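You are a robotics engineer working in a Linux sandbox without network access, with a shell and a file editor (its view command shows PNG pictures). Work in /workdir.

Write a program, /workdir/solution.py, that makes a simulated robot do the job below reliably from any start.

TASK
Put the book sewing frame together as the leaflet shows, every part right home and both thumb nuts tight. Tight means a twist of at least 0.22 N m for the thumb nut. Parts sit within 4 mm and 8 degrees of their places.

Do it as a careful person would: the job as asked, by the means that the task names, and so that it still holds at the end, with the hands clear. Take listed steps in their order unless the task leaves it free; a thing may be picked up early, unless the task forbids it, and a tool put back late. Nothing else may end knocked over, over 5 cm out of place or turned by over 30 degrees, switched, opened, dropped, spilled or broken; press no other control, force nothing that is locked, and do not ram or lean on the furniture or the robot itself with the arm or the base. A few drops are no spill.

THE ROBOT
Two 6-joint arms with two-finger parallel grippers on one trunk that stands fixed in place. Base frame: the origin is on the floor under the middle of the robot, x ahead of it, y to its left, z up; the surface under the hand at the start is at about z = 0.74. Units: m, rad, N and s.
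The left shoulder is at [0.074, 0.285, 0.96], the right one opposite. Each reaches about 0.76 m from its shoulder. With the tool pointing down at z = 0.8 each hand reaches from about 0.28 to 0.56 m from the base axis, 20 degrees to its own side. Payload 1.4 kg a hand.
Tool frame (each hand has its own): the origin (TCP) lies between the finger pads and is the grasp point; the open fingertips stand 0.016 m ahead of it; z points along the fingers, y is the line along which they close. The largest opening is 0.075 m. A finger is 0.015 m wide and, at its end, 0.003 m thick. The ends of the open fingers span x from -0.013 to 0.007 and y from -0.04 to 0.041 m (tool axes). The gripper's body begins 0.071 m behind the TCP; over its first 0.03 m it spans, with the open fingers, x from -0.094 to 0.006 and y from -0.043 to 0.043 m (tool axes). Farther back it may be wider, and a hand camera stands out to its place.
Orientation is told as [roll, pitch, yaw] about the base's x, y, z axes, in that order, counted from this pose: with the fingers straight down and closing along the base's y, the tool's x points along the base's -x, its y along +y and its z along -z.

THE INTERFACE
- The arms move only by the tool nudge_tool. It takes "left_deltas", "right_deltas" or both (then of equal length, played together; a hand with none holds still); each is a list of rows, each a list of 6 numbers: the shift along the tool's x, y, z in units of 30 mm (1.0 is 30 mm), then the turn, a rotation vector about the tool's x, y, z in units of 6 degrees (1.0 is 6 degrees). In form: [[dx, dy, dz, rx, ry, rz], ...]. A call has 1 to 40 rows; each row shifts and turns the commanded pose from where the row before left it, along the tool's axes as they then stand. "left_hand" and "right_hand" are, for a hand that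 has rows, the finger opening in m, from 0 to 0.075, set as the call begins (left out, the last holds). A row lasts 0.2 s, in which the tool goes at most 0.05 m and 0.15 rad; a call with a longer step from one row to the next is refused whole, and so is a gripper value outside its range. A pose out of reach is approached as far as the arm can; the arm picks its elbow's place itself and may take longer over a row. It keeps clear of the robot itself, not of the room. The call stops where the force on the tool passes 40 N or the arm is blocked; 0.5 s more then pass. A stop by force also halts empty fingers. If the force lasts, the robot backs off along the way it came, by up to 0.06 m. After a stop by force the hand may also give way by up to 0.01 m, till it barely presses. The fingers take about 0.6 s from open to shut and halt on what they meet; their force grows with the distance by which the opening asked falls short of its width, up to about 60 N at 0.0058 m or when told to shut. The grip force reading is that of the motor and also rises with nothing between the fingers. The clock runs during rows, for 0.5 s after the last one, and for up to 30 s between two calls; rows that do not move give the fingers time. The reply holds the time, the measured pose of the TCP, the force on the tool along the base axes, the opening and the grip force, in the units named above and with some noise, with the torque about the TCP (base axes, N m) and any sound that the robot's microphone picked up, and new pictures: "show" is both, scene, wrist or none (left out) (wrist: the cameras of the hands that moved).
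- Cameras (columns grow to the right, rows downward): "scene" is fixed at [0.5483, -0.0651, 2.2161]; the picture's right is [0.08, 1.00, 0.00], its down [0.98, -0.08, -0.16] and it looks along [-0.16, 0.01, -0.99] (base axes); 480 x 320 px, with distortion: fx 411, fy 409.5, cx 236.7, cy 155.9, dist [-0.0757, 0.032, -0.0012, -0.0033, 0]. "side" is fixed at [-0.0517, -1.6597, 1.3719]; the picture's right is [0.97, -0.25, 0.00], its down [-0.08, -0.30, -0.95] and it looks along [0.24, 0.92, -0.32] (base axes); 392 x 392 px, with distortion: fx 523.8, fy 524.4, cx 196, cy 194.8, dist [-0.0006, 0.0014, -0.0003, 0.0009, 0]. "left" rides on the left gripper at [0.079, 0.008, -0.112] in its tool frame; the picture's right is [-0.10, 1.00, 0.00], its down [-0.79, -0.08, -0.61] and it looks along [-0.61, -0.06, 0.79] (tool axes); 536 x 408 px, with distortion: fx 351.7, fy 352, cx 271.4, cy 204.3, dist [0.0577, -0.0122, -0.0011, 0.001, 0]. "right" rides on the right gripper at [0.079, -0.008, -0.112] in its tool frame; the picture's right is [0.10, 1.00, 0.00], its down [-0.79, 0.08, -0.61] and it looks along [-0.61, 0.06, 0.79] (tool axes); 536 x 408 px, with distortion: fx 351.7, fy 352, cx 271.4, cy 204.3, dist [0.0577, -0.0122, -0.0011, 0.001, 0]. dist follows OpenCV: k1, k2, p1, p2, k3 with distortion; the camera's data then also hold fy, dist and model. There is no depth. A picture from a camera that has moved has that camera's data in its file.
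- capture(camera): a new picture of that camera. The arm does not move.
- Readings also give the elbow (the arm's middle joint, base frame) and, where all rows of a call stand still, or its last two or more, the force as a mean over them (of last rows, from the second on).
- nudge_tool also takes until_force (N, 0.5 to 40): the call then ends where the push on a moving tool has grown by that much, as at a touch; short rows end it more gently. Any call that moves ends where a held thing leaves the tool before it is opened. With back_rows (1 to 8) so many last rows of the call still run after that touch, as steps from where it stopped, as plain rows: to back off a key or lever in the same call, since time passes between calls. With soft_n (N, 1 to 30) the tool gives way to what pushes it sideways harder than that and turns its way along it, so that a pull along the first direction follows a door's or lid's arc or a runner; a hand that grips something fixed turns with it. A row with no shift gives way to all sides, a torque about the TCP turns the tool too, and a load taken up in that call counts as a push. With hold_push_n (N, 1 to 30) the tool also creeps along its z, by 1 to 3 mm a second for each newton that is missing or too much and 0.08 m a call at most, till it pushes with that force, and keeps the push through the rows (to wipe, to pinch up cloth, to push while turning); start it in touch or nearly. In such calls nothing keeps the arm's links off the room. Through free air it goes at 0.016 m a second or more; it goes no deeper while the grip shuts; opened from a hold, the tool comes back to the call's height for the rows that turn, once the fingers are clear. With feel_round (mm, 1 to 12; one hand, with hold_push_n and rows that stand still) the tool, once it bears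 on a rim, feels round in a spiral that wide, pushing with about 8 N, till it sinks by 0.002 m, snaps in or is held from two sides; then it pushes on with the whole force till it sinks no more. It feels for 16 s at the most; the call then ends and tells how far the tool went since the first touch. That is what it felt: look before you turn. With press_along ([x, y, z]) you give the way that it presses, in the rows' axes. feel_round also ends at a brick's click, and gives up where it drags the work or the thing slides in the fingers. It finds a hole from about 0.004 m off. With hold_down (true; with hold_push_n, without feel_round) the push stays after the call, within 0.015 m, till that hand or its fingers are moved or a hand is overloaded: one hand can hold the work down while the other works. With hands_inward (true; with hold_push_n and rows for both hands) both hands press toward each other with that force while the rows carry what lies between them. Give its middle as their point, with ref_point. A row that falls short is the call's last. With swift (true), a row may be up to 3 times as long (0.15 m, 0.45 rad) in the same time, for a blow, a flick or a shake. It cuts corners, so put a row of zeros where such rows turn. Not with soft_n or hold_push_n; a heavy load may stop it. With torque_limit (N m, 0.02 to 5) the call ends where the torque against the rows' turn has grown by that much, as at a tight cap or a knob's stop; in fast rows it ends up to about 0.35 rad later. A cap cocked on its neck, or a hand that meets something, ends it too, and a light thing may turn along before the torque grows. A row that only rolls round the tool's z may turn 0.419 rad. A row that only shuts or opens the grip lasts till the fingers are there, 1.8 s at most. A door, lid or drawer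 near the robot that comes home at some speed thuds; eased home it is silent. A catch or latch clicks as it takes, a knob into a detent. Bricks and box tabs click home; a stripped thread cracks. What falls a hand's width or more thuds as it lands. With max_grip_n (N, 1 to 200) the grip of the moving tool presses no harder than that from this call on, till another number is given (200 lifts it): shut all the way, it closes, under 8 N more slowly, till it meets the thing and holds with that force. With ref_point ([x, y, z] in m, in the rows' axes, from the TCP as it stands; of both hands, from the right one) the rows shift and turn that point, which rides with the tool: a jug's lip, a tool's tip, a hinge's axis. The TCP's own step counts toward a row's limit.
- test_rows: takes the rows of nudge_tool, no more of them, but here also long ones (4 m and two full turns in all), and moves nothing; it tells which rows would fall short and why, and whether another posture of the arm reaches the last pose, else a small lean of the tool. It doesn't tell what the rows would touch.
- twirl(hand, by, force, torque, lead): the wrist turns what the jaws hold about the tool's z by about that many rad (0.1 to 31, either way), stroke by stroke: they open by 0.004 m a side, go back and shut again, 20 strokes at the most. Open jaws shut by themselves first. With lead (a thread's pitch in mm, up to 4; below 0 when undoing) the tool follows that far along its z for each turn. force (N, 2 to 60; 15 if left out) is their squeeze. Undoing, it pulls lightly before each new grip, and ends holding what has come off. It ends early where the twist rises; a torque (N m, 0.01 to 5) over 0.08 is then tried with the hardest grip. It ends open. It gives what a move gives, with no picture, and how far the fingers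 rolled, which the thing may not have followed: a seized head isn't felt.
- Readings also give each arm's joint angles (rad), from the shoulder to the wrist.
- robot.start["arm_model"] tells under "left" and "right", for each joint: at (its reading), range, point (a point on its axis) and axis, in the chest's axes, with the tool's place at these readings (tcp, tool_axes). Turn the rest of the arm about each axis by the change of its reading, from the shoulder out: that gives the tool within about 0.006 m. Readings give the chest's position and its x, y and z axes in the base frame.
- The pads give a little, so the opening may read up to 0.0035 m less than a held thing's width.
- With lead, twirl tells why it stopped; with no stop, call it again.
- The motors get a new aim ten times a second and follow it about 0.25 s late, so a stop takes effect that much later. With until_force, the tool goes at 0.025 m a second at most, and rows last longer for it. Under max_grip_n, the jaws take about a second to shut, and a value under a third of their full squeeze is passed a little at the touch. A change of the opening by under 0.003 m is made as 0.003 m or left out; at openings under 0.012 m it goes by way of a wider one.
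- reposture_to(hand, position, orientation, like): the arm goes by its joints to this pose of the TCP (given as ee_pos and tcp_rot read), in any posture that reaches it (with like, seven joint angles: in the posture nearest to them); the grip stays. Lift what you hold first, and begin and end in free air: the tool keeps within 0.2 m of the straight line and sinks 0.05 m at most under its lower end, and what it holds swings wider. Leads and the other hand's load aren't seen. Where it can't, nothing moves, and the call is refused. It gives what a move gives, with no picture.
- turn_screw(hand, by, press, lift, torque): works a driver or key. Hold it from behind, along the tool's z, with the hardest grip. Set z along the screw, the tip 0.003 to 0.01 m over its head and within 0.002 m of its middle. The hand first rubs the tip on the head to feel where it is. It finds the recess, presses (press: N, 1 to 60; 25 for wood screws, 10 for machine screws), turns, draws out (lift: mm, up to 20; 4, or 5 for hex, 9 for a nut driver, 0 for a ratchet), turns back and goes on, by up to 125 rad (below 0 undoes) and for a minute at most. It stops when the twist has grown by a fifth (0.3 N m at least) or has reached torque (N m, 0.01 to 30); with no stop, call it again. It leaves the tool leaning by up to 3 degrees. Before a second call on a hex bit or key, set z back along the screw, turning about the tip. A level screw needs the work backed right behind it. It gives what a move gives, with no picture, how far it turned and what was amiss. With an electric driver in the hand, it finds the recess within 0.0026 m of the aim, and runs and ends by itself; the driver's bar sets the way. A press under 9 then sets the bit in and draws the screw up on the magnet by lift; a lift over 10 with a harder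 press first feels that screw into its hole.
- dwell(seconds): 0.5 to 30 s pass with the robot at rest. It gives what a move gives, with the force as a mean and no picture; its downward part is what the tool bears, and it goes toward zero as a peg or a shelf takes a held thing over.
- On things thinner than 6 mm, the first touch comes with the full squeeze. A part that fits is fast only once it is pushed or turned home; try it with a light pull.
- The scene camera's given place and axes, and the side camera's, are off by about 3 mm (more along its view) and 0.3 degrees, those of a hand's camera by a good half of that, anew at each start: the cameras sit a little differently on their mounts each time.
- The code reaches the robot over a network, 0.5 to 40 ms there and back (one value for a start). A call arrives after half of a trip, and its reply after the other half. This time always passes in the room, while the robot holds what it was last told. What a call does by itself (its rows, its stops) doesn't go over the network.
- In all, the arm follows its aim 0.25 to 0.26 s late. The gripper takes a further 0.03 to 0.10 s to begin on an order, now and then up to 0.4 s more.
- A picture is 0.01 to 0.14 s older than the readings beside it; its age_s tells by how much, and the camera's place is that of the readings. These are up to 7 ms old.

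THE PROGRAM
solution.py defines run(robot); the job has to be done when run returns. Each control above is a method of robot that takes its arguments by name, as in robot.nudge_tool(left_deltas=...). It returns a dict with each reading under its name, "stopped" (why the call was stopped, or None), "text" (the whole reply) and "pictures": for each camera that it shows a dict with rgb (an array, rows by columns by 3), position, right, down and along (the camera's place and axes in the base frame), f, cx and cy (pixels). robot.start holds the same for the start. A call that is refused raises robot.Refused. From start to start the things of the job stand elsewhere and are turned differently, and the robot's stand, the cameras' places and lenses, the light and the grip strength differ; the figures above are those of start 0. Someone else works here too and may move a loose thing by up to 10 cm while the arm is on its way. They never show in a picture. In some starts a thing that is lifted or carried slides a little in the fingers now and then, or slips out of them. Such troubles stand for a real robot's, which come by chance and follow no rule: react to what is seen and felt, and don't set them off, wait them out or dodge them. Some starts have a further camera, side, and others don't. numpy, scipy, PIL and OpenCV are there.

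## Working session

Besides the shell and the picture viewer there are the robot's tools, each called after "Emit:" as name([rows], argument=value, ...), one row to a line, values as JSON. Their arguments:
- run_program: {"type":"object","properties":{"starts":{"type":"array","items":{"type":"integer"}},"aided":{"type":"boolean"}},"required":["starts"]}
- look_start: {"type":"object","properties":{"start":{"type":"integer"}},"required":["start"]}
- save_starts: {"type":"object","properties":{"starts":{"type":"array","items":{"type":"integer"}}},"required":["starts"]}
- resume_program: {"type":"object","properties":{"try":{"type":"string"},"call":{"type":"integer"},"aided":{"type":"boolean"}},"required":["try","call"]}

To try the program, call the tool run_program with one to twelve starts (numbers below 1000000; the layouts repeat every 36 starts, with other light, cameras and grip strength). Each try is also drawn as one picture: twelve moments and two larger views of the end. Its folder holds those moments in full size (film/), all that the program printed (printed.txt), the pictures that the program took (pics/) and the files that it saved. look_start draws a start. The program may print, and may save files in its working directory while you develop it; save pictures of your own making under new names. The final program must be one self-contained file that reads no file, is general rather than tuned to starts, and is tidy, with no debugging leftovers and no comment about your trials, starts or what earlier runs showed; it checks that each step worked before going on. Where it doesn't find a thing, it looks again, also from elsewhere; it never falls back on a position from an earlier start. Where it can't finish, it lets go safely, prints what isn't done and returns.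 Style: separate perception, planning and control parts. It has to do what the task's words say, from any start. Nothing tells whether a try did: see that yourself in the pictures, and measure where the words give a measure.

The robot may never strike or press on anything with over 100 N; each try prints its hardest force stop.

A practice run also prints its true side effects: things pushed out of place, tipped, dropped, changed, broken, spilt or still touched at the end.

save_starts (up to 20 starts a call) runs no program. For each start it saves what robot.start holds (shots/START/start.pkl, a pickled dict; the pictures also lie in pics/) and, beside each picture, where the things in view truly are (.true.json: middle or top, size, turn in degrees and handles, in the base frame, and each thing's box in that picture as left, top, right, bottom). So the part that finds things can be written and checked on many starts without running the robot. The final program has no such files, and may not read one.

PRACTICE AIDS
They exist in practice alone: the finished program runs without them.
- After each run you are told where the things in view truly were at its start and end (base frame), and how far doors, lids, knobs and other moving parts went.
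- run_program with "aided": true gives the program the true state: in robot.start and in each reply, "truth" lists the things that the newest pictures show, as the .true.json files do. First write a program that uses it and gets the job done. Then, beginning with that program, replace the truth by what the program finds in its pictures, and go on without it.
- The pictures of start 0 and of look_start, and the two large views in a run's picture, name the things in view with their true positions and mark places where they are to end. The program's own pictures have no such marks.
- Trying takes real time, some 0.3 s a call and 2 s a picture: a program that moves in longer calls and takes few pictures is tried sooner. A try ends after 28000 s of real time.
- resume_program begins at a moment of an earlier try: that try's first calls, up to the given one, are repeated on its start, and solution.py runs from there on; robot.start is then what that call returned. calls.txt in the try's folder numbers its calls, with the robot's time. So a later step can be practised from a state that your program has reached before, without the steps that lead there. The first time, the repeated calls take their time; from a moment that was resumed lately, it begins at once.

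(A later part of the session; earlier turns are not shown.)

```bash
cd /workdir && cat src/e_world.py src/f_eyes.py
```

```text
# ------------------------------------------------------------------------------------------------------
# The world: one Kalman filter over the arms' errors, the cameras' mounts and the poses of the things
# ------------------------------------------------------------------------------------------------------


def spread(shift, turn):
    """A twist's covariance from standard deviations in mm and degrees."""
    return np.diag(np.concatenate([np.broadcast_to(shift, 3) * MM, np.broadcast_to(turn, 3) * DEG]) ** 2)


def adjoint(t):
    out = np.zeros((6, 6))
    out[:3, :3] = out[3:, 3:] = t[:3, :3]
    out[:3, 3:] = np.cross(t[:3, 3], t[:3, :3].T).T
    return out


class Node:
    """Something with an uncertain pose relative to a parent."""

    def __init__(self, world, name, shape=None):
        self.name, self.shape = name, shape
        self.parent, self.local = None, np.eye(4)
        self.slot = world.allot(self, 6)

    def pose(self):
        return self.local if self.parent is None else self.parent.pose() @ self.local

    def motion(self, size):
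        """How the node moves, in base axes, with each number of the filter."""
        out = np.zeros((6, size)) if self.parent is None else self.parent.motion(size)
        out[:, self.slot] = adjoint(self.pose())
        return out

    def correct(self, change):
        self.local = self.local @ from_twist(change)


class Linkage:
    """Where an arm's tool truly is: its joint readings with their offsets, sag and play."""

    PLAY = np.array([4.5, 0.6, 0.6, 0.6, 2.0, 1.0]) * 1e-3
    DOUBT = np.array([0.025, 0.025, 0.025, 0.05, 0.05, 0.05, 0.012, 0.012, 0.012, 0.008, 0.002, 0.001, 0.004, 0.004, 0.003])

    def __init__(self, world, kinematics):
        self.kinematics = kinematics
        self.q, self.leaning = np.zeros(6), np.zeros(6)
        self.errors = np.zeros(len(self.DOUBT))
        self.slot = world.allot(self, len(self.DOUBT))
        world.covariance[self.slot, self.slot] = np.diag(self.DOUBT ** 2)

    def _effects(self, q, leaning):
        upper, fore, wrist = np.moveaxis(np.cumsum(q[..., 1:4], -1), -1, 0)
        out = np.zeros(q.shape + (12,)) + np.eye(6, 12)
        out[..., 1, 6] = 0.6 * np.sin(upper) + 0.5 * np.sin(fore)
        out[..., 2, 7], out[..., 3, 8], out[..., 4, 9] = np.sin(fore), np.sin(wrist), np.sin(q[..., 4]) * np.cos(wrist)
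        out[..., 0, 10], out[..., 4, 11] = leaning[0], leaning[4]
        return out

    def _true_joints(self, q, leaning):
        return q - self.PLAY * leaning + self._effects(q, leaning) @ self.errors[:12]

    def tool(self, q, leaning=np.zeros(6)):
        return pose(self.errors[12:]) @ self.kinematics.tool(self._true_joints(q, leaning))

    def joints(self, tool, leaning=np.zeros(6)):
        """The joint readings at which the tool truly has this pose."""
        true = self.kinematics.joints(pose(-self.errors[12:]) @ tool)
        q = true - self.errors[:6]
        return q + true - self._true_joints(q, leaning)

    def pose(self):
        return self.tool(self.q, self.leaning)

    def jacobian(self):
        return self.kinematics.jacobian(self._true_joints(self.q, self.leaning))

    def motion(self, size):
        joints = adjoint(pose(self.pose()[:3, 3])) @ self.jacobian()
        out = np.zeros((6, size))
        out[:, self.slot] = np.hstack([joints @ self._effects(self.q, self.leaning), np.eye(6, 3)])
        return out

    def correct(self, change):
        self.errors = self.errors + change


class World:
    MODEL_DOUBT = spread(0.1, 0.05)

    def __init__(self):
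        self.members, self.things = [], []
        self.covariance = np.zeros((0, 0))

    def allot(self, member, size):
        self.members.append(member)
        self.covariance = np.pad(self.covariance, (0, size))
        return slice(len(self.covariance) - size, len(self.covariance))

    def put(self, node, parent, local, covariance):
        """Gives a node a new pose and forgets what was known about it."""
        node.parent, node.local = parent, local
        self.covariance[node.slot, :] = self.covariance[:, node.slot] = 0
        self.covariance[node.slot, node.slot] = covariance
        if node.shape is not None and node not in self.things:
            self.things.append(node)
        return node

    def loosen(self, node, covariance, about=np.eye(4)):
        """Adds doubt, given in the frame `about` of the node's own frame."""
        self.covariance[node.slot, node.slot] += adjoint(about) @ covariance @ adjoint(about).T

    def fade(self, node, keep, covariance):
        """Lets a node's pose drift back toward its parent's."""
        node.local = from_twist(keep * twist_between(np.eye(4), node.local))
        self.covariance[node.slot, :] *= keep
        self.covariance[:, node.slot] *= keep
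        self.loosen(node, (1 - keep ** 2) * covariance)

    def relation(self, node, other):
        """How the node moves against another, in its own axes, with each number of the filter."""
        size = len(self.covariance)
        return adjoint(inverse(node.pose())) @ (node.motion(size) - (0 if other is None else other.motion(size)))

    def hand_over(self, node, parent):
        """Gives a node a new parent and leaves it where it is."""
        change = np.eye(len(self.covariance))
        change[node.slot] = self.relation(node, parent)
        self.covariance = change @ self.covariance @ change.T
        node.parent, node.local = parent, node.pose() if parent is None else inverse(parent.pose()) @ node.pose()

    def relabel(self, node, turn):
        """Turns a node's frame by a symmetry of its shape."""
        change = np.eye(len(self.covariance))
        change[node.slot, node.slot] = adjoint(inverse(turn))
        self.covariance, node.local = change @ self.covariance @ change.T, node.local @ turn

    def doubt(self, node, other):
        relation = self.relation(node, other)
        return relation @ self.covariance @ relation.T + self.MODEL_DOUBT

    def absorb(self, node, camera, match):
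        doubt, cross = self.doubt(node, camera), self.covariance @ self.relation(node, camera).T
        shrink = np.linalg.solve(np.eye(6) + match.information @ doubt, match.information)
        self._update(cross @ np.linalg.solve(doubt, match.twist), cross @ shrink @ cross.T)

    def constrain(self, node, other, rows, misses, noise):
        """Takes in that rows @ (the node's twist against the other) equals the misses."""
        rows = np.atleast_2d(rows) @ self.relation(node, other)
        cross = self.covariance @ rows.T
        gain = cross @ np.linalg.inv(rows @ cross + np.eye(len(rows)) * np.square(noise))
        self._update(gain @ np.atleast_1d(misses), gain @ cross.T)

    def _update(self, change, shrink):
        self.covariance = self.covariance - (shrink + shrink.T) / 2
        for member in self.members:
            member.correct(change[member.slot])


# ------------------------------------------------------------------------------------------------------
# Following known things in pictures
# ------------------------------------------------------------------------------------------------------


def camera_pose(data):
    left, _, right = np.linalg.svd(np.array([data["right"], data["down"], data["along"]], float).T)
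    return pose(data["position"], left @ right)


def subset(edges, keep):
    return Edges(*(column[keep] for column in edges))


class Eyes:
    def __init__(self, robot, world, arms):
        self.robot, self.world, self.arms = robot, world, arms
        self.cameras = {}
        for name, data in robot.start["pictures"].items():
            camera = self.cameras[name] = Node(world, name)
            if name in arms:
                mount = inverse(read_tool(robot.start, name)) @ camera_pose(data)
                world.put(camera, arms[name].hand, mount, spread(1.8, 0.2))
                self.check_mount(self.picture(name, data))
            else:
                world.put(camera, None, camera_pose(data), spread((3, 3, 6), 0.3))

    def take(self, name):
        return self.picture(name, self.robot.capture(camera=name)["pictures"][name])

    def picture(self, name, data):
        picture = Picture(self.cameras[name], data)
        if name in self.arms:
            pieces = [np.array([[0.007, y, z] for y in (-0.08, 0.08) for z in (-0.065, -0.1)])]
            for rings, sign in itertools.product(((FINGER_END, FINGER_KNEE), (FINGER_KNEE, FINGER_ROOT)), (1, -1)):
                piece = np.vstack(rings + (() if rings[0] is FINGER_END else (FINGER_ROOT - 0.012 * Z,)))
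                pieces.append((piece + Y * self.arms[name].opening / 2) * [1, sign, 1])
            for piece in pieces:
                pixels = picture.project(apply(inverse(picture.camera.local), piece))
                cv2.fillConvexPoly(picture.covered, cv2.convexHull(np.round(pixels).astype(np.int32)), 1)
            picture.covered = cv2.dilate(picture.covered, np.ones((5, 5), np.uint8))
        return picture

    def check_mount(self, picture):
        """Corrects a hand camera's mount by the outline of the fingers."""
        arm, camera = self.arms[picture.camera.name], picture.camera
        points = np.vstack([np.linspace(a, b, 12)[2:-2] for a, b in FINGER_OUTLINE]) + Y * arm.opening / 2
        tangents = np.repeat(unit(FINGER_OUTLINE[:, 1] - FINGER_OUTLINE[:, 0]), 8, axis=0)
        points, tangents = (np.vstack([half, half * [1, -1, 1]]) for half in (points, tangents))
        edges = Edges(points, tangents, np.cross(tangents, X), np.full(len(points), ANY))
        match = EdgeFit(picture, lambda _: edges, inverse(camera.local), self.world.doubt(arm.hand, camera)).best()
        if match and match.share > 0.4:
            self.world.absorb(arm.hand, camera, match)

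    def unhidden(self, picture, points, ignore=()):
        """Which points, in base axes, the picture should show."""
        lens = picture.camera.pose()
        eye = lens[:3, 3]
        seen = picture.shows(apply(inverse(lens), points))
        if not seen.any():
            return seen
        lines, depth = unit(points - eye), norm(points - eye)
        for other in self.world.things:
            if other in ignore:
                continue
            placed = other.pose()
            middle = apply(placed, other.shape.middle) - eye
            if (norm(np.cross(lines[seen], middle)) < other.shape.radius).any():
                back = inverse(placed)
                seen &= ~other.shape.hides(apply(back, eye), apply(back, points - 0.004 * lines), 0.7 * MM)
        for name, arm in self.arms.items():
            if name != picture.camera.name:
                balls = arm.balls()
                along = np.clip(lines @ (balls[:, :3] - eye).T, 0, depth[:, None])
                apart = norm(eye + along[..., None] * lines[:, None] - balls[:, :3])
                seen &= (apart > balls[:, 3] + 0.006).all(1)
        return seen

    def fit(self, picture, thing, doubt=None):
        """Sets up the fit of a thing to a picture, starting from where it is believed to be."""
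        lens, shape, guess = picture.camera.pose(), thing.shape, thing.pose()
        doubt = self.world.doubt(thing, picture.camera) if doubt is None else doubt

        def visible_edges(seen_as):
            eye = inverse(seen_as)[:3, 3]
            edges = shape.edges(eye)
            edges = subset(edges, picture.shows(apply(seen_as, edges.points)))
            edges = subset(edges, ~shape.hides(eye, edges.points + 0.001 * edges.outward, -0.15 * MM))
            edges = subset(edges, self.unhidden(picture, apply(guess, edges.points), (thing,)))
            beyond = eye + 30 * (edges.points + 0.001 * edges.outward - eye)
            kinds = edges.kinds.copy()
            for other in self.world.things if shape.kind == WOOD else ():
                if other.shape.kind in (WOOD, WALNUT):
                    back = np.eye(4) if other is thing else inverse(other.pose()) @ guess
                    behind = other.shape.hides(apply(back, eye), apply(back, beyond), 0) & (edges.kinds == WOOD)
                    kinds[behind & (kinds >= 0)] = -1 if other.shape.kind == WOOD else BRASS
            return subset(edges._replace(kinds=kinds), kinds >= 0)

        return EdgeFit(picture, visible_edges, inverse(lens) @ guess, doubt)

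    def track(self, picture, thing, share=0.5):
        """Corrects the world by a thing's edges. True: found. False: not where it should be. None: out of view."""
        match = self.fit(picture, thing).best()
        if match is None:
            return None
        if match.share >= share:
            self.world.absorb(thing, picture.camera, match)
        return bool(match.share >= share)
```

```bash
cd /workdir && cat src/g_bench.py
```

```text
# ------------------------------------------------------------------------------------------------------
# Finding things on the table
# ------------------------------------------------------------------------------------------------------

TABLE_LEVEL = 0.74
FURNITURE = ("bed", "stand")
HALF_TURN = pose(axes=rot_z(math.pi))

# What makes each material stand out in log(red, green, blue).
HUES = {WOOD: (2, -1, 0), WALNUT: (1, -1, 0), BRASS: (0.7, 0.7, -1), TEAL: (-1, 0, 1.3), RED: (1.2, -1, 0),
        BLACK: (0.3, -1.3, 0)}

# How far a part may be off in its seat, in its own axes, and may shift in the fingers at a touch, in the tool's.
SEATED_PLAY = {"anchor": spread((0.5, 0.5, 0.1), (2, 0.3, 1.5)), "upright": spread((0.4, 0.4, 0.1), (0.2, 0.2, 1)),
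               "collar": spread((0.3, 0.3, 0.1), 0), "crossbar": spread((0.5, 0.5, 0.1), (0.2, 0.1, 0.2)),
               "nut": spread((0.3, 0.3, 0.1), (1, 1, 15)), "hanger": spread((0.5, 0.5, 0.1), (0.5, 0.5, 2))}
IN_HAND_PLAY = spread((0.3, 0.05, 0.3), (0.1, 1, 0.1))


def resting(kind, tilt, spin=0):
    """A thing's pose as it lies on the plane z = 0."""
    axes = rot_x(tilt * DEG) @ rot_z(spin * DEG)
    return pose(-(KINDS[kind].shape.surface @ axes[2]).min() * Z, axes)


def level_frame(thing):
    """The base's axes at a thing's middle, in the thing's own frame."""
    return pose(thing.shape.middle, thing.pose()[:3, :3].T)


def middle_of(thing):
    return apply(thing.pose(), thing.shape.middle)


def sight_range(shape):
    return 0.38 + 2 * shape.radius


def hull(pixels):
    return cv2.convexHull(np.asarray(pixels, np.float32).reshape(-1, 2))[:, 0]


def centroid(polygon):
    moments = cv2.moments(polygon)
    return np.array([moments["m10"], moments["m01"]]) / moments["m00"] if moments["m00"] > 1 else polygon.mean(0)


def overlap(a, b):
    shared = cv2.intersectConvexConvex(a, b)[0]
    return shared / max(cv2.contourArea(a) + cv2.contourArea(b) - shared, 1e-6)


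def on_level(picture, pixels, level):
    lens = picture.camera.pose()
    rays = picture.rays(pixels) @ lens[:3, :3].T
    return lens[:3, 3] + rays * ((level - lens[2, 3]) / np.minimum(rays[:, 2:], -0.05))


def silhouette(picture, seen):
    """The outline of points in the camera's axes, cut off at the picture's border."""
    return hull(np.clip(picture.project(seen), 0, picture.size - 1))


class Bench:
    """The things on the table, as far as the pictures have shown them."""

    FOUND = 0.55

    def __init__(self, world, arms, eyes):
        self.world, self.arms, self.eyes = world, arms, eyes
        self.things = {kind: [Node(world, kind, spec.shape) for _ in range(spec.count)] for kind, spec in KINDS.items()}
        self.bed = self.things["bed"][0]
        self.level, self.outline, self.leaflet = TABLE_LEVEL, None, None
        self.unread = self.things["bed"] + self.things["stand"]

    def knows(self, thing):
        return thing in self.world.things

    def lose(self, thing):
        if self.knows(thing):
            self.world.hand_over(thing, None)
            self.world.things.remove(thing)

    def take_up(self, part, arm, grip):
        """Notes that a part is in a hand, whose fingers have centred it between them."""
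        self.world.hand_over(part, arm.hand)
        arm.held, arm.hold, tool = part, grip, inverse(part.local)
        self.world.loosen(part, spread((0.6, 3, 0.6), (3, 1.5, 3) if grip.stretch else 8), tool)
        points = (np.outer(grip.stretch, Z) if grip.stretch else np.array(grip.holds)) * MM
        if len(grip.lines) == 1:
            points = np.vstack([points, points[0] + 0.02 * np.cross(Z, grip.lines[0])])
        rows = np.hstack([np.tile(tool[:3, 1], (len(points), 1)), np.cross(points, tool[:3, 1])])
        self.world.constrain(part, arm.hand, rows, -apply(part.local, points)[:, 1], 0.25 * MM)

    def missing(self):
        """The kinds of which something has yet to be found."""
        waiting = [kind for kind, _ in stand_load(1)] if self.unread else []
        return [kind for kind, things in self.things.items() if kind not in waiting and not all(map(self.knows, things))]

    def inset(self, points):
        """How far points lie inside the table's outline."""
        inward = unit(np.roll(self.outline, -1, 0) - self.outline) @ [[0, 1], [-1, 0]]
        return (points[..., :2] @ inward.T - (self.outline * inward).sum(1)).min(-1)

    def floor(self, point):
        """The level of what lies under a point."""
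        for thing in filter(self.knows, self.things["bed"] + self.things["stand"]):
            top = thing.shape.solids[0].half
            if (abs(apply(inverse(thing.pose()), point)) < top)[:2].all():
                return self.level + 2 * top[2]
        return self.level

    def overlook(self):
        """Finds the table and the large things with the scene camera. Returns places where something else lies."""
        picture = self.eyes.take("scene")
        if self.outline is None:
            self._find_table(picture)
        for thing in filter(self.knows, self.things["bed"] + self.things["stand"]):
            self.eyes.track(picture, thing)
        for kind in ("bed", "stand", "crossbar"):
            self._discover(picture, kind, np.inf)
        return [place for _, place in self._blobs(picture, "nut", False)]

    def look(self, arm):
        """Takes a picture with a hand camera. Tells for each thing whether it was found; None if out of view."""
        picture = self.eyes.take(arm.side)
        eye = picture.camera.pose()[:3, 3]
        near = [thing for thing in self.world.things if norm(middle_of(thing) - eye) < sight_range(thing.shape)]
        seen = {thing: self._follow(picture, thing) for thing in sorted(near, key=lambda thing: -thing.shape.radius)}
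        for thing in filter(seen.get, self.unread[:]):
            (self._read_bed if thing is self.bed else self._read_stand)(picture, thing)
        for kind in self.missing():
            seen.update((thing, True) for thing in self._discover(picture, kind, sight_range(KINDS[kind].shape)))
        return seen

    def _follow(self, picture, thing):
        """Tracks a thing, and widens the search where it may have slid."""
        found = self.eyes.track(picture, thing)
        if found is not False or (thing.parent is not None and thing.parent.shape is not None):
            return found
        slide, about = spread((6, 6, 0), (0, 0, min(10, 0.4 / thing.shape.radius))), level_frame(thing)
        if thing.parent is not None:
            slide, about = spread((5, 0.3, 8), (0.5, 10, 0.5)), inverse(thing.local)
        doubt = self.world.doubt(thing, picture.camera) + adjoint(about) @ slide @ adjoint(about).T
        match = self.eyes.fit(picture, thing, doubt).best()
        if match is None or match.share < self.FOUND:
            return False
        self.world.loosen(thing, slide, about)
        self.world.absorb(thing, picture.camera, match)
        return True

    def _find_table(self, picture):
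        """Finds the outline of the green table top and the leaflet that stands on it."""
        green = picture.logs(1) @ np.float32([-0.7, 1, -0.3])
        green = cv2.morphologyEx((green > 0.5 * np.percentile(green, 88)).astype(np.uint8), cv2.MORPH_OPEN, np.ones((3, 3)))
        contours = cv2.findContours(green, cv2.RETR_EXTERNAL, cv2.CHAIN_APPROX_SIMPLE)[0]
        self.outline = hull(on_level(picture, max(contours, key=cv2.contourArea), self.level)[:, :2]).astype(float)
        blue = cv2.dilate(picture.logs(1)[..., 2], np.ones((3, 3)))
        paper = (1 - green) * np.clip((blue - np.median(blue[green > 0])) / 0.4, 0, 1)
        looks = cv2.GaussianBlur(np.dstack([paper, green]).astype(np.float32), (0, 0), 1.5)
        face = [(0.7 * z, y, z) for y in np.linspace(-0.195, 0.195, 7) for z in (0.012, 0.07, 0.14, 0.22)]
        around = [(-0.012, y, 0) for y in np.linspace(-0.2, 0.2, 7)] + [(0.004, y, 0) for y in (-0.24, -0.225, 0.225, 0.24)]
        chance, back = np.random.default_rng(0), inverse(picture.camera.pose())
        best, scope = np.array([[0.7, 0, 0]]), np.array([0.3, 0.5, 0.9])
        for count in (20000, 200, 100, 50):
            tries = (best + scope * chance.uniform(-1, 1, (count, len(best), 3))).reshape(-1, 3)
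            poses = pose(tries * [1, 1, 0] + self.level * Z, rot_z(tries[:, 2]))
            values = sample(looks, picture.project(apply(back @ poses, np.array(face + around))))
            scores = values[:, :len(face), 0].mean(1) + values[:, len(face):, 1].mean(1)
            order = np.argsort(-scores * (self.inset(apply(poses, 0.1 * X)) > 0))
            best, scope, self.leaflet = tries[order[:30]], scope / 6, poses[order[0]]

    def _read_bed(self, picture, bed):
        """Finds out along which side of the bed its slots are."""
        plain, bed.shape, scores = bed.shape, bed_shape(), []
        for _ in range(2):
            match = self.eyes.fit(picture, bed).best()
            scores.append(match.score if match else 0)
            self.world.relabel(bed, HALF_TURN)
        if scores[1] > scores[0]:
            self.world.relabel(bed, HALF_TURN)
        if abs(scores[0] - scores[1]) > 20:
            self.unread.remove(bed)
        else:
            bed.shape = plain

    def _read_stand(self, picture, stand):
        """Finds out which way round a stand is, and so where its parts are."""
        def load(turn, outer):
            parts = []
            for kind, local in stand_load(outer):
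                parts.append(next(part for part in self.things[kind] if not self.knows(part)))
                self.world.put(parts[-1], stand, turn @ local, SEATED_PLAY[kind] + spread((0.5, 0.5, 0), 0))
            return parts

        options = []
        for form in itertools.product(KINDS["stand"].symmetries, (1, -1)):
            parts = load(*form)
            matches = [self.eyes.fit(picture, part).best() for part in parts]
            options.append((sum(match.share for match in matches if match), form))
            for part in parts:
                self.lose(part)
        (second, _), (best, form) = sorted(options, key=lambda option: option[0])[-2:]
        if best > max(1.5, second + 0.7):
            self.unread.remove(stand)
            self.world.relabel(stand, form[0])
            stand.shape = stand_shape(form[1])
            for part in load(np.eye(4), form[1]):
                self.eyes.track(picture, part)

    def _unexplained(self, picture, raised):
        """A mask of where in a picture a missing thing could show: on the table, or raised on the bed or a stand."""
        back = inverse(picture.camera.pose())
        grid = np.stack(np.meshgrid(*(np.arange(2, size, 4) for size in picture.size)), -1)
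        places = on_level(picture, grid, self.level + 0.01).reshape(*grid.shape[:2], 3)
        mask = cv2.resize((self.inset(places) > -0.015).astype(np.uint8), picture.size.tolist()) * (1 - picture.covered)
        for thing in self.world.things:
            patches = [thing.shape.surface] if not raised or thing.name not in FURNITURE else thing.shape.holes
            for seen in (apply(back @ thing.pose(), patch) for patch in patches):
                if (seen[:, 2] > 0.02).any():
                    outline = np.round(hull(picture.project(seen[seen[:, 2] > 0.02]))).astype(np.int32)
                    cv2.polylines(cv2.fillConvexPoly(mask, outline, 0), [outline], True, 0, 3)
        return mask

    def _blobs(self, picture, kind, raised):
        """Outlines and places of the patches that have a kind's colour and about its size, the boldest first."""
        shape, mask = KINDS[kind].shape, self._unexplained(picture, raised)
        if not mask.any():
            return []
        hue = picture.logs(1) @ np.float32(HUES[shape.kind])
        sides = np.sort(np.ptp(shape.patch, axis=0))
        back, blobs = inverse(picture.camera.pose()), []
        for threshold in np.linspace(*np.percentile(hue[mask > 0], [40, 100]), 14)[2:-1]:
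            contours = cv2.findContours(mask * (hue > threshold), cv2.RETR_LIST, cv2.CHAIN_APPROX_SIMPLE)[0]
            for contour in contours:
                area, outline = -cv2.contourArea(contour, True), hull(contour)
                if area < max(3, 0.6 * cv2.contourArea(outline)):
                    continue
                place = on_level(picture, centroid(outline), self.level + 0.027 + sides[0] / 2)[0]
                place = on_level(picture, centroid(outline), self.floor(place) + sides[0] / 2)[0]
                scale = picture.focal[0] / apply(back, place)[2]
                length = max(cv2.minAreaRect(outline)[1]) / scale
                if 0.4 * sides[0] * sides[2] < area / scale ** 2 < 2 * sides[1] * sides[2] and 0.65 < length / sides[2] < 1.6:
                    same = next((b for b in blobs if norm(b[0][1] - place) < 0.4 * sides[1]), None)
                    if same is None:
                        blobs.append(same := [])
                    same.append((outline, place))
        return [same[len(same) // 2] for same in sorted(blobs, key=len, reverse=True)[:8]]

    def _guesses(self, picture, kind, outline, place, former):
        """The resting poses in which a thing would fill a patch's outline, turned as little as may be from the former."""
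        spec, back, guesses = KINDS[kind], inverse(picture.camera.pose()), []
        for rest in spec.rests:
            span = math.pi / (spec.turns if rest[0] % 180 == 0 else 1)
            for yaw in heading(former) + np.arange(-span, span, min(0.39, 0.016 / spec.shape.radius)):
                placed = pose(axes=rot_z(yaw)) @ resting(kind, *rest)
                middle = apply(placed, spec.shape.patch).mean(0)
                placed[:3, 3] += [*(place - middle)[:2], self.floor(place)]
                for _ in range(3):
                    drawn = silhouette(picture, apply(back @ placed, spec.shape.patch))
                    wanted, got = on_level(picture, [centroid(outline), centroid(drawn)], self.floor(place) + middle[2])
                    placed[:3, 3] += wanted - got
                guesses.append((overlap(drawn, outline), placed))
        enough = max(0.4, max(share for share, _ in guesses) - 0.005 / spec.shape.radius - 0.05)
        return [placed for share, placed in guesses if share >= enough]

    def _discover(self, picture, kind, within):
        """Fits the missing things of a kind to the patches of a picture, and returns those that were found."""
        lost = [thing for thing in self.things[kind] if not self.knows(thing)]
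        raised = kind not in FURNITURE and any(thing.local[2, 3] > 0 for thing in lost)
        found = []
        for outline, place in self._blobs(picture, kind, raised) if lost else ():
            thing = min(lost, key=lambda thing: norm(middle_of(thing) - place), default=None)
            if thing and norm(place - picture.camera.pose()[:3, 3]) < within and self._identify(picture, thing, outline, place):
                lost.remove(thing)
                found.append(thing)
        return found

    def _identify(self, picture, thing, outline, place):
        former, tries = thing.local, []

        def suppose(placed, covariance):
            self.world.put(thing, None, placed, 0)
            self.world.loosen(thing, covariance, level_frame(thing))
            return self.eyes.fit(picture, thing)

        size = thing.shape.radius
        seed = spread((1 + 20 * size, 1 + 20 * size, 0), (0, 0, min(8, 0.4 / size)))
        guesses = sorted(self._guesses(picture, thing.name, outline, place, former),
                         key=lambda guess: -suppose(guess, seed).promise())
        may_lean = thing.name not in FURNITURE and picture.camera.name in self.arms
        for wobble in (spread(0, 0), spread((0, 0, 3), (10, 10, 0)))[:1 + may_lean]:
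            for guess in guesses[:3]:
                match = suppose(guess, seed + wobble).best(least=25)
                if match and match.share > self.FOUND:
                    tries.append((match.score * (0.75 if wobble.any() else 1), guess, wobble, match))
        if not tries:
            self.lose(thing)
            thing.local = former
            return False
        _, guess, wobble, match = max(tries, key=lambda entry: entry[0])
        suppose(guess, spread((20, 20, 0), (0, 0, 10)) + wobble)
        self.world.absorb(thing, picture.camera, match)
        return True
```

```bash
cd /workdir && cat src/h_plan.py src/i_plan.py
```

```text
# ======================================================================================================
# Planning
# ======================================================================================================

LOWEST_JOINTS = np.array([-1.9, -0.9, 0.47, -1.46, -1.4, -1.98])
HIGHEST_JOINTS = np.array([1.9, 1.95, 2.72, 1.49, 1.4, 1.98])
EASY_JOINTS = np.array([[-1.5, -0.5, 1.5, -1.1, -0.3, -1.4], [1.5, 1.6, 2.4, 1.2, 0.3, 1.4]])
TRUNK = Shape(BLACK, 1000).box((0, 0, 830), (326, 860, 126)).cylinder(130, 0, 860).cylinder(80, 860, 1700)
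FAR = 0.04


class Room:
    """Tells how far groups of balls are from a set of bodies, each a shape with its pose."""

    def __init__(self, bodies):
        solids = [(placed @ pose(solid.centre), *solid[1:]) for shape, placed in bodies for solid in shape.solids]
        placed, self.half, self.round = (np.array(column) for column in zip(*solids))
        self.back = inverse(placed)

    @staticmethod
    def _distance(points, half, is_round):
        x, y, z = np.moveaxis(abs(points), -1, 0)
        x, y = np.where(is_round, np.sqrt(x * x + y * y), x), np.where(is_round, 0, y)
        x, y, z = x - half[..., 0], y - half[..., 1], z - half[..., 2]
        return np.sqrt(sum(np.maximum(d, 0) ** 2 for d in (x, y, z))) + np.minimum(np.maximum(np.maximum(x, y), z), 0)

    def clearance(self, balls):
        """For balls[case, group, member], the least distance in each case, up to FAR."""
        middles = balls[..., :3].mean(2)
        radii = (norm(balls[..., :3] - middles[:, :, None]) + balls[..., 3]).max(2)
        rough = self._distance(apply(self.back, middles.reshape(-1, 3)), self.half[:, None], self.round[:, None])
        rough = rough.reshape(-1, *radii.shape)
        solid, case, group = np.nonzero(rough - radii < np.minimum((rough + radii).min((0, 2)), FAR)[:, None])
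        near, least = balls[case, group], np.full(len(balls), FAR)
        fine = self._distance(apply(self.back[solid], near[..., :3]), self.half[solid, None], self.round[solid, None])
        np.minimum.at(least, case, (fine - near[..., 3]).min(1))
        return least


def shape_balls(shape, placed):
    points = apply(placed, shape.surface[np.linspace(0, len(shape.surface) - 1, 84).astype(int)])
    points = points[np.argsort(points[:, np.ptp(points, axis=0).argmax()])]
    return np.column_stack([points, np.zeros(84)]).reshape(-1, 14, 4)


def way_length(a, b):
    return norm((b - a) * [0.45, 0.4, 0.35, 0.25, 0.2, 0.14])


class Planner:
    """Postures and paths for one arm among the given bodies, with its fingers so far open and maybe a load."""

    def __init__(self, arm, level, bodies, opening, load=None, reserve=0.08):
        self.arm, self.level, self.reserve = arm, level, reserve
        self.room, self.trunk = Room([(TRUNK, np.eye(4))] + bodies), Room([(TRUNK, np.eye(4))])
        self.bare = hand_balls(opening)
        self.hand = np.concatenate([self.bare, shape_balls(*load)]) if load else self.bare

    def joints(self, tools):
        q = self.arm.linkage.joints(tools)
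        return np.where(((q > LOWEST_JOINTS) & (q < HIGHEST_JOINTS)).all(-1, keepdims=True), q, np.nan)

    def strain(self, tools):
        """How awkward the postures for these tool poses are; infinite at the joints' limits."""
        q = self.arm.linkage.joints(tools)
        low, high = EASY_JOINTS
        beyond = np.maximum((low - q) / (low - LOWEST_JOINTS), (q - high) / (HIGHEST_JOINTS - high)).clip(0)
        troubled = sum(1.2 * np.exp(-(norm(q - posture) / 0.35) ** 2) for posture in self.arm.shunned)
        return np.where((beyond < 1 - self.reserve).all(-1), beyond ** 2 @ [1, 1, 3.5, 1, 1, 1] + troubled, np.inf)

    def clearance(self, q):
        hand = placed_balls(self.arm.linkage.tool(q), self.hand)
        limbs = arm_balls(self.arm.kinematics, q)
        balls = np.concatenate([hand, limbs[:, None]], 1)
        as_read = placed_balls(self.arm.kinematics.tool(q), self.bare[:-1])
        few = hand[:, :, 10, None]
        own = norm(few[..., :3] - limbs[:, None, :4, :3]) - few[..., 3] - limbs[:, None, :4, 3]
        return np.min([self.room.clearance(balls), (balls[..., 2] - balls[..., 3]).min((1, 2)) - self.level + 0.003,
                       1.3 * (self.trunk.clearance(as_read) - 0.006), own.min((1, 2)) - 0.01], 0)

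    def crowding(self, tools):
        """How tight it gets for tools[case, stage]; infinite where the arm would touch something."""
        gaps = self.clearance(self.arm.linkage.joints(tools.reshape(-1, 4, 4))).reshape(tools.shape[:2])
        return np.where(gaps.min(1) > 0.03 * self.reserve - 0.001, (np.maximum(1 - gaps / 0.01, 0) ** 2).mean(1), np.inf)

    def cheapest(self, tools, costs, roughly=False):
        """The cost and the index of the best of tools[case, stage]; roughly, by the postures alone."""
        costs = costs + self.strain(tools).mean(1)
        if roughly:
            return costs.min(), costs.argmin()
        order, best = np.argsort(costs), (np.inf, 0)
        for first in range(0, len(order), 16):
            some = order[first:first + 16]
            some = some[costs[some] < best[0]]
            if not len(some):
                break
            best = min(best, *zip(costs[some] + self.crowding(tools[some]), some))
        return best

    def route(self, end):
        """Postures, one for each row, on a free way from where the arm is to the end; None if there is none."""
        ways = (self._way(np.array([self.arm.q, end]), margin) for margin in (0.022, 0.012, 0.005, 0))
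        return next((self._paced(way) for way in ways if way), None)

    def _way(self, ends, margin):
        gaps = np.maximum(self.clearance(ends), [-0.03, -0.002])

        def joined(a, b):
            path = np.linspace(a, b, math.ceil(way_length(a, b) / 0.008) + 2)[1:]
            need = (gaps - 0.0015 + 0.12 * way_length(path[:, None], ends)).min(1).clip(max=margin)
            return all((self.clearance(path[k::4]) >= need[k::4]).all() for k in range(min(4, len(path))))

        if joined(*ends):
            return list(ends)
        outs = [[[q]] + [[q, up] for up in self._raised(q) if joined(q, up)] for q in ends]
        pairs = sorted(itertools.product(*outs), key=lambda pair: self._total(pair[0] + pair[1][::-1]))
        return next((a + b[::-1] for a, b in pairs[1:] if joined(a[-1], b[-1])), None) or self._explore(outs, joined)

    @staticmethod
    def _total(way):
        return sum(map(way_length, way, way[1:]))

    def _raised(self, q):
        """Postures above and behind the given one."""
        tool = self.arm.linkage.tool(q)
        back, aside = -tool[:3, 2], np.cross(tool[:3, 1], Z)
        shifts = np.array([0.025 * Z, 0.06 * Z, 0.13 * Z, 0.03 * back, 0.08 * back, 0.02 * Z - 0.08 * aside, 0.04 * (aside + Z)])
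        options = [option for option in self.joints(pose(shifts) @ tool) if np.isfinite(option).all()]
        return options + [np.clip(q - [0, lift, -bend, 0, 0, 0], LOWEST_JOINTS, HIGHEST_JOINTS)
                          for lift, bend in ((0.25, 0), (0.5, 0.1), (0.9, 0.3))]

    def _explore(self, trees, joined):
        """Grows random trees from both ends till they meet, and then cuts the corners."""
        chance = np.random.default_rng(0)
        ends = np.array([tree[0][0] for tree in trees])
        low = np.maximum(ends.min(0) - [0.4, 1.0, 0.6, 0.8, 0.6, 0.6], LOWEST_JOINTS)
        high = np.minimum(ends.max(0) + [0.4, 0.1, 0.6, 0.4, 0.6, 0.6], HIGHEST_JOINTS)
        for turn in range(400):
            mine, theirs, aim = trees[turn % 2], trees[1 - turn % 2], chance.uniform(low, high)
            branch = mine[way_length(np.array([b[-1] for b in mine]), aim).argmin()]
            q = branch[-1] + (aim - branch[-1]) * min(1, chance.uniform(0.03, 0.15) / way_length(branch[-1], aim))
            if not joined(branch[-1], q):
                continue
            mine.append(branch + [q])
            other = theirs[way_length(np.array([b[-1] for b in theirs]), q).argmin()]
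            if joined(q, other[-1]):
                way, kept = (mine[-1] + other[::-1])[::1 - 2 * (turn % 2)], [0]
                while kept[-1] < len(way) - 1:
                    k = kept[-1]
                    kept.append(next(n for n in range(len(way) - 1, k, -1) if n == k + 1 or joined(way[k], way[n])))
                return [way[k] for k in kept]
        return None

    def _paced(self, way):
        """Spaces the rows of a way: short ones near things and toward its end."""
        path = np.vstack([way[0]] + [np.linspace(a, b, math.ceil(way_length(a, b) / 0.006) + 2)[1:]
                                     for a, b in zip(way, way[1:])])
        steps = way_length(path[:-1], path[1:])
        pace = np.clip(1.4 * minimum_filter1d(self.clearance(path[1:]), 7), 0.012, 0.05)
        pace = np.minimum(pace, 0.004 + 0.8 * np.cumsum(steps[::-1])[::-1])
        times = np.concatenate([[0], np.cumsum(steps / pace + 1e-9)])
        rows = np.linspace(0, times[-1], math.ceil(times[-1]) + 1)[1:]
        return np.column_stack([np.interp(rows, times, joint) for joint in path.T])


# ------------------------------------------------------------------------------------------------------
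# Taking parts from one place to another
# ------------------------------------------------------------------------------------------------------

Transfer = namedtuple("Transfer", "cost arm grip grasp goal")
NO_TRANSFER = Transfer(np.inf, None, None, None, None)
APPROACH = 0.045
LIFT = 0.03
OVERHEAD = 0.022
PAD_TIP, PAD_MIDLINE = np.array([-0.5, 0, 15]) * MM, unit([-0.35, 0, -1])


def grasps(kind, grip, placed, step=0.12):
    """Tool poses, in a part's frame, for taking it as it lies, and a cost for each."""
    lines, up = np.vstack([grip.lines, np.negative(grip.lines)]), placed[2, :3]
    options = list(itertools.product(lines[abs(lines @ up) < 0.4], np.arange(-0.72, 0.9, step), grip.holds))
    if not options:
        return np.zeros((0, 4, 4)), np.zeros(0)
    lines, tilts, holds = (np.array(column) for column in zip(*options))
    ahead = unit(np.cross(lines, up))
    axes = np.stack([ahead, lines, np.cross(ahead, lines)], -1) @ rot_y(-tilts) @ FINGERS_DOWN
    rise = up @ axes
    corners = np.vstack([FINGER_END, FINGER_KNEE]) + Y * grip.opening / 2 - PAD_TIP
    lowest = (rise @ np.vstack([corners, corners * [1, -1, 1]]).T).min(1)
    height = holds * MM @ up - (KINDS[kind].shape.surface @ up).min()
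    below = np.minimum(0.009, np.maximum(height - 0.0025, 0.8 * height))
    spots = PAD_TIP + PAD_MIDLINE * ((below + lowest) / (rise @ PAD_MIDLINE))[:, None]
    tools, costs = pose(holds * MM, axes) @ pose(-spots), 8 * (lines @ up) ** 2 + (holds[:, 0] / 60) ** 2
    if grip.stretch is None:
        return tools[spots[:, 2] < 0.018], (costs + 2 + 20 * grip.width)[spots[:, 2] < 0.018]
    bearing = holds[:, None] * [MM, MM, 0] + (np.arange(*grip.stretch)[:, None] + 0.5) * MM * Z
    x, _, z = np.moveaxis(apply(inverse(tools), bearing), -1, 0) / MM
    covered = ((x < 5.5) & (z < 14) & (x > 0.83 * z - 18.5)).sum(1)
    return tools[covered >= 5], (costs + 2 / np.maximum(covered, 1))[covered >= 5]


def staged(tools, rises, backs):
    """For each tool pose, the same raised and the same drawn back along the fingers."""
    return np.stack([pose(rise * Z) @ tools for rise in rises] + [tools @ pose(-back * Z) for back in backs], -3)


def plan_placing(planner, tools, costs, goals, depth, roughly=False):
    """The cost, the grasp and the goal with which a part is best set down, or slid down by a depth."""
    placings = (goals[:, None] @ tools).reshape(-1, 4, 4)
    costs = np.tile(costs, len(goals)) + 0.6 * (placings[:, 2, 0] + 0.25) ** 2
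    able = np.flatnonzero(placings[:, 2, 2] < -0.15)
    if not len(able):
        return np.inf, None, None
    short = pose(min(0.005, depth / 4) * Z) @ placings[able]
    cost, k = planner.cheapest(staged(short, (0, depth + OVERHEAD), (0.025,)), costs[able], roughly)
    return cost, tools[able[k] % len(tools)], goals[able[k] // len(tools)]


class Pickings:
    """The ways in which the arms can take a part as it is placed among some bodies."""

    def __init__(self, bench, kind, placed, bodies, any_grip=False):
        self.level, self.ways = bench.level, []
        for grip in KINDS[kind].grips[:None if any_grip else 1]:
            tools, costs = grasps(kind, grip, placed, 0.12 if abs(placed[2, 2]) > 0.9 and len(grip.lines) > 1 else 0.04)
            stages = staged(placed @ tools, (0, LIFT), (APPROACH / 2, APPROACH))
            for arm in bench.arms.values():
                planner = Planner(arm, self.level, bodies, grip.opening)
                total = costs + planner.strain(stages).mean(1)
                able = total < 2 + min((way[-1].min() for way in self.ways if way[1] is not grip), default=np.inf)
                if able.any():
                    total[able] += planner.crowding(stages[able])
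                    able &= np.isfinite(total)
                if able.any():
                    self.ways.append((planner, grip, tools[able], total[able]))

    def transfer(self, goals, depth=0.0, bodies=None, roughly=False):
        """The best way to one of the goals, maybe among other bodies than at the start."""
        options = [NO_TRANSFER]
        for planner, grip, tools, costs in self.ways:
            planner = Planner(planner.arm, self.level, bodies, grip.opening) if bodies else planner
            cost, grasp, goal = plan_placing(planner, tools, costs, goals, depth, roughly)
            options.append(Transfer(cost, planner.arm, grip, grasp, goal))
        return min(options, key=lambda option: option.cost)


# ------------------------------------------------------------------------------------------------------
# Laying the work out
# ------------------------------------------------------------------------------------------------------

LEAFLET_BULK = functools.reduce(lambda shape, k: shape.box((80 + 16 * k, 0, 23 * k), (250 - 32 * k, 450, 46 * k)),
                                range(1, 7), Shape(ANY, 1000))
BED_BULK = Shape(ANY, 1000).box((0, 0, 13), (345, 175, 26))
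STAND_BULK = Shape(ANY, 1000).box((0, 0, 105), (190, 135, 210))
UNSEEN_TABLE = Shape(ANY, 1000).box((700, 0, 840), (800, 1600, 210))
PARKED = np.array([1.55, -0.25, 1.75, 1.25, 0, 0])
STROKE_STEP = 0.125


def bodies_of(bench, but=()):
    """The shape and pose of everything that an arm has to keep clear of."""
    bodies = [(STAND_BULK if thing.name == "stand" and thing in bench.unread else thing.shape, thing.pose())
              for thing in bench.world.things if thing not in but]
    return bodies + [(UNSEEN_TABLE, np.eye(4)) if bench.leaflet is None else (LEAFLET_BULK, bench.leaflet)]


def frame_bodies(bed, seat):
    """The frame on a bed at this pose, as it stands when a seat is the last of its step to be filled."""
    done = SEATS[:max(k for k, other in enumerate(SEATS) if other.kind == seat.kind) + 1]
    return [(KINDS["bed"].shape, bed)] + [(KINDS[other.kind].shape, bed @ seat_on_bed(other)) for other in done if other != seat]


def goals_of(bed, seat):
    return bed @ seat_on_bed(seat) @ KINDS[seat.kind].symmetries


def gaps(bodies, shape, poses):
    """How far a shape is from the bodies at each of the poses."""
    return Room(bodies).clearance(placed_balls(poses, np.pad(shape.surface[None, ::2], ((0, 0), (0, 0), (0, 1)))))


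def plan_view(bench, point, distance, arms, earlier):
    """An arm and a tool pose from which its camera sees a point, if possible from elsewhere than the earlier places."""
    best = (np.inf, None, None)
    for arm in arms:
        planner = Planner(arm, bench.level, bodies_of(bench), WIDEST)
        mount = bench.eyes.cameras[arm.side].local
        yaw, tilt, reach = (a.ravel() for a in np.meshgrid(np.arange(24) * 15 * DEG, np.linspace(-0.4, 0.5, 7), (1, 1.15, 1.3)))
        target = apply(mount, unit([0, -0.2, 1]) * distance * reach[:, None])
        tools = pose(point, rot_z(yaw) @ rot_y(-tilt) @ FINGERS_DOWN) @ pose(-target)
        eyes = apply(tools, mount[:3, 3])
        costs = planner.strain(tools) + (tilt + 0.1) ** 2 + 3 * (reach - 1)
        costs += sum(2 * np.exp(-(norm(eyes - eye) / (0.4 * distance)) ** 2) for eye in earlier)
        costs += 0.5 * np.nan_to_num(way_length(arm.q, arm.linkage.joints(tools)))
        for k in np.argsort(costs):
            if costs[k] >= best[0]:
                break
            q, sight = planner.joints(tools[k]), np.linspace(eyes[k], point + 0.015 * Z, 40)[:-5]
            if planner.clearance(q[None])[0] > 0.03 and planner.room.clearance(np.pad(sight, ((0, 0), (0, 1)))[None, None])[0] > 0.012:
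                best = (costs[k], arm, tools[k])
    return best[1:]


def plan_strokes(bench, place, bodies):
    """The cost, the arm, the grasp and the headings of the best stroke for turning a nut down at a place."""
    tools, _ = grasps("nut", NUT_GRIP, np.eye(4))
    tools = tools[(tools[:, 1, 1] > 0.999) & (tools[:, 0, 2] > -0.01)][::2][:3]
    headings = np.arange(math.pi, -math.pi, -STROKE_STEP)
    options = [(np.inf, None, None, None)]
    for arm, grasp in itertools.product(bench.arms.values(), tools):
        planner = Planner(arm, bench.level, bodies, NUT_GRIP.opening)
        stages = staged(pose(place, rot_z(headings)) @ grasp, (0,), (0.02,))
        q = planner.joints(stages)
        able = (q[..., 2] > 0.95).all(1) & (abs(q[:, 0, 3:]) < [1.35, 1.1, 1.9]).all(1)
        if able.any() and bodies:
            able[able] = planner.clearance(q[able, 0]) > 0.0015
        runs = [list(run) for ok, run in itertools.groupby(range(len(able)), able.__getitem__) if ok]
        run = max(runs, key=len, default=[])
        if len(run) > 6:
            cost = 2 / (len(run) * STROKE_STEP) + 1.5 * grasp[0, 2] ** 2 + 3 * (np.maximum(1.5 - q[run, 0, 2], 0) ** 2).mean()
            options.append((cost, arm, grasp, headings[run]))
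    return min(options, key=lambda option: option[0])


def slide(start, end, count):
    """Poses along the bed's way from one pose to another."""
    return np.array([start @ from_twist(twist_between(start, end) * share) for share in np.linspace(0, 1, count)])


def plan_bed(bench, parts):
    """Where the bed should stand, so that each part is within easy reach of its seat."""
    now, shape = bench.bed.pose(), bench.bed.shape
    stands = [(stand.shape, stand.pose()) for stand in bench.things["stand"]]
    loose = [thing for thing in bench.world.things if thing.parent is None and thing.name not in FURNITURE]
    spare = min(0.015, gaps(stands, shape, now[None])[0] - 0.001)
    bar, nuts = STEPS[3][0], STEPS[4]
    bar_grasps = grasps("crossbar", KINDS["crossbar"].grips[0], np.eye(4))
    planners = [Planner(arm, bench.level, [], WIDEST) for arm in bench.arms.values()]
    pickings = {seat: Pickings(bench, seat.kind, parts[seat].pose(), bodies_of(bench, (parts[seat],)))
                for seat in STEPS[0] + STEPS[1] if parts[seat].parent is not bench.bed}

    def costs(bed, way):
        yield min(6, *(plan_placing(p, *bar_grasps, goals_of(bed, bar), bar.depth * MM, True)[0] for p in planners))
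        for nut in nuts:
            place = (bed @ seat_on_bed(nut))[:3, 3]
            yield min(6, plan_strokes(bench, place, [])[0]) + 20 * max(0, 0.37 - place[0])
        for seat, picking in pickings.items():
            yield 0.2 * min(5, picking.transfer(goals_of(bed, seat), seat.depth * MM + 0.01, roughly=True).cost) ** 2
        for thing in loose if len(way) else ():
            yield 0.15 * (gaps([(shape, placed) for placed in way], thing.shape, thing.pose()[None])[0] < 0.02)

    moves = np.array(list(itertools.product(np.arange(-0.24, 0.061, 0.03), np.linspace(-0.12, 0.12, 9), (-0.25, 0, 0.25))))
    moves = moves[(abs(moves[:, 2]) < 4.5 * norm(moves[:, :2])) & (norm(moves) > 0.001)]
    best = (sum(costs(now, [])), now)
    for cost, (x, y, turn) in sorted(zip(0.6 + 3 * norm(moves * [1, 1.3, 0.4]), map(tuple, moves))):
        bed = pose((x, y, 0)) @ now @ pose(axes=rot_z(turn))
        way = slide(now, bed, 7)
        if gaps(stands, shape, way).min() > spare and bench.inset(apply(bed, shape.surface)).min() > 0.01:
            for cost in itertools.accumulate(costs(bed, way), initial=cost):
                if cost > best[0]:
                    break
            else:
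                best = (cost, bed)
    return best[1]


def free_spots(bench, kind, bodies, chance):
    """Poses at which a part could be laid on the table, those nearest to where an arm works best first."""
    shape, count = KINDS[kind].shape, 4000
    places = np.column_stack([chance.uniform([0.24, -0.62], [0.6, 0.62], (count, 2)), np.full(count, bench.level)])
    rest = resting(kind, *KINDS[kind].rests[0])
    spots = pose(places, rot_z(chance.uniform(0, 2 * math.pi, count))) @ pose(-apply(rest, shape.middle) * [1, 1, 0]) @ rest
    spots = spots[bench.inset(apply(spots, shape.surface[::8])).min(1) > 0.022]
    spots = spots[gaps(bodies, shape, spots) > 0.018] if len(spots) else spots
    reach = np.min([norm((spots[:, :3, 3] - arm.kinematics.base)[:, :2]) for arm in bench.arms.values()], 0)
    return spots[np.argsort(abs(reach - 0.32) + chance.uniform(0, 0.15, len(spots)))]


def plan_shift(bench, part, bodies, keep_off, onward, chance, first_choice=None):
    """A transfer that lays a part down where it is handier. onward tells the cost of going on from a pose."""
    pickings, options = Pickings(bench, part.name, part.pose(), bodies, any_grip=True), [NO_TRANSFER]
    spots = list(free_spots(bench, part.name, bodies + keep_off, chance)[:200]) if pickings.ways else []
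    for spot in spots if first_choice is None else [first_choice] + spots:
        step = pickings.transfer(spot @ KINDS[part.name].symmetries)
        if np.isfinite(step.cost):
            options.append(step._replace(cost=step.cost + min(onward(spot), 50) + norm((spot - part.pose())[:3, 3])))
        if sum(option.cost < 50 for option in options) >= 12:
            break
    return min(options, key=lambda option: option.cost)
```

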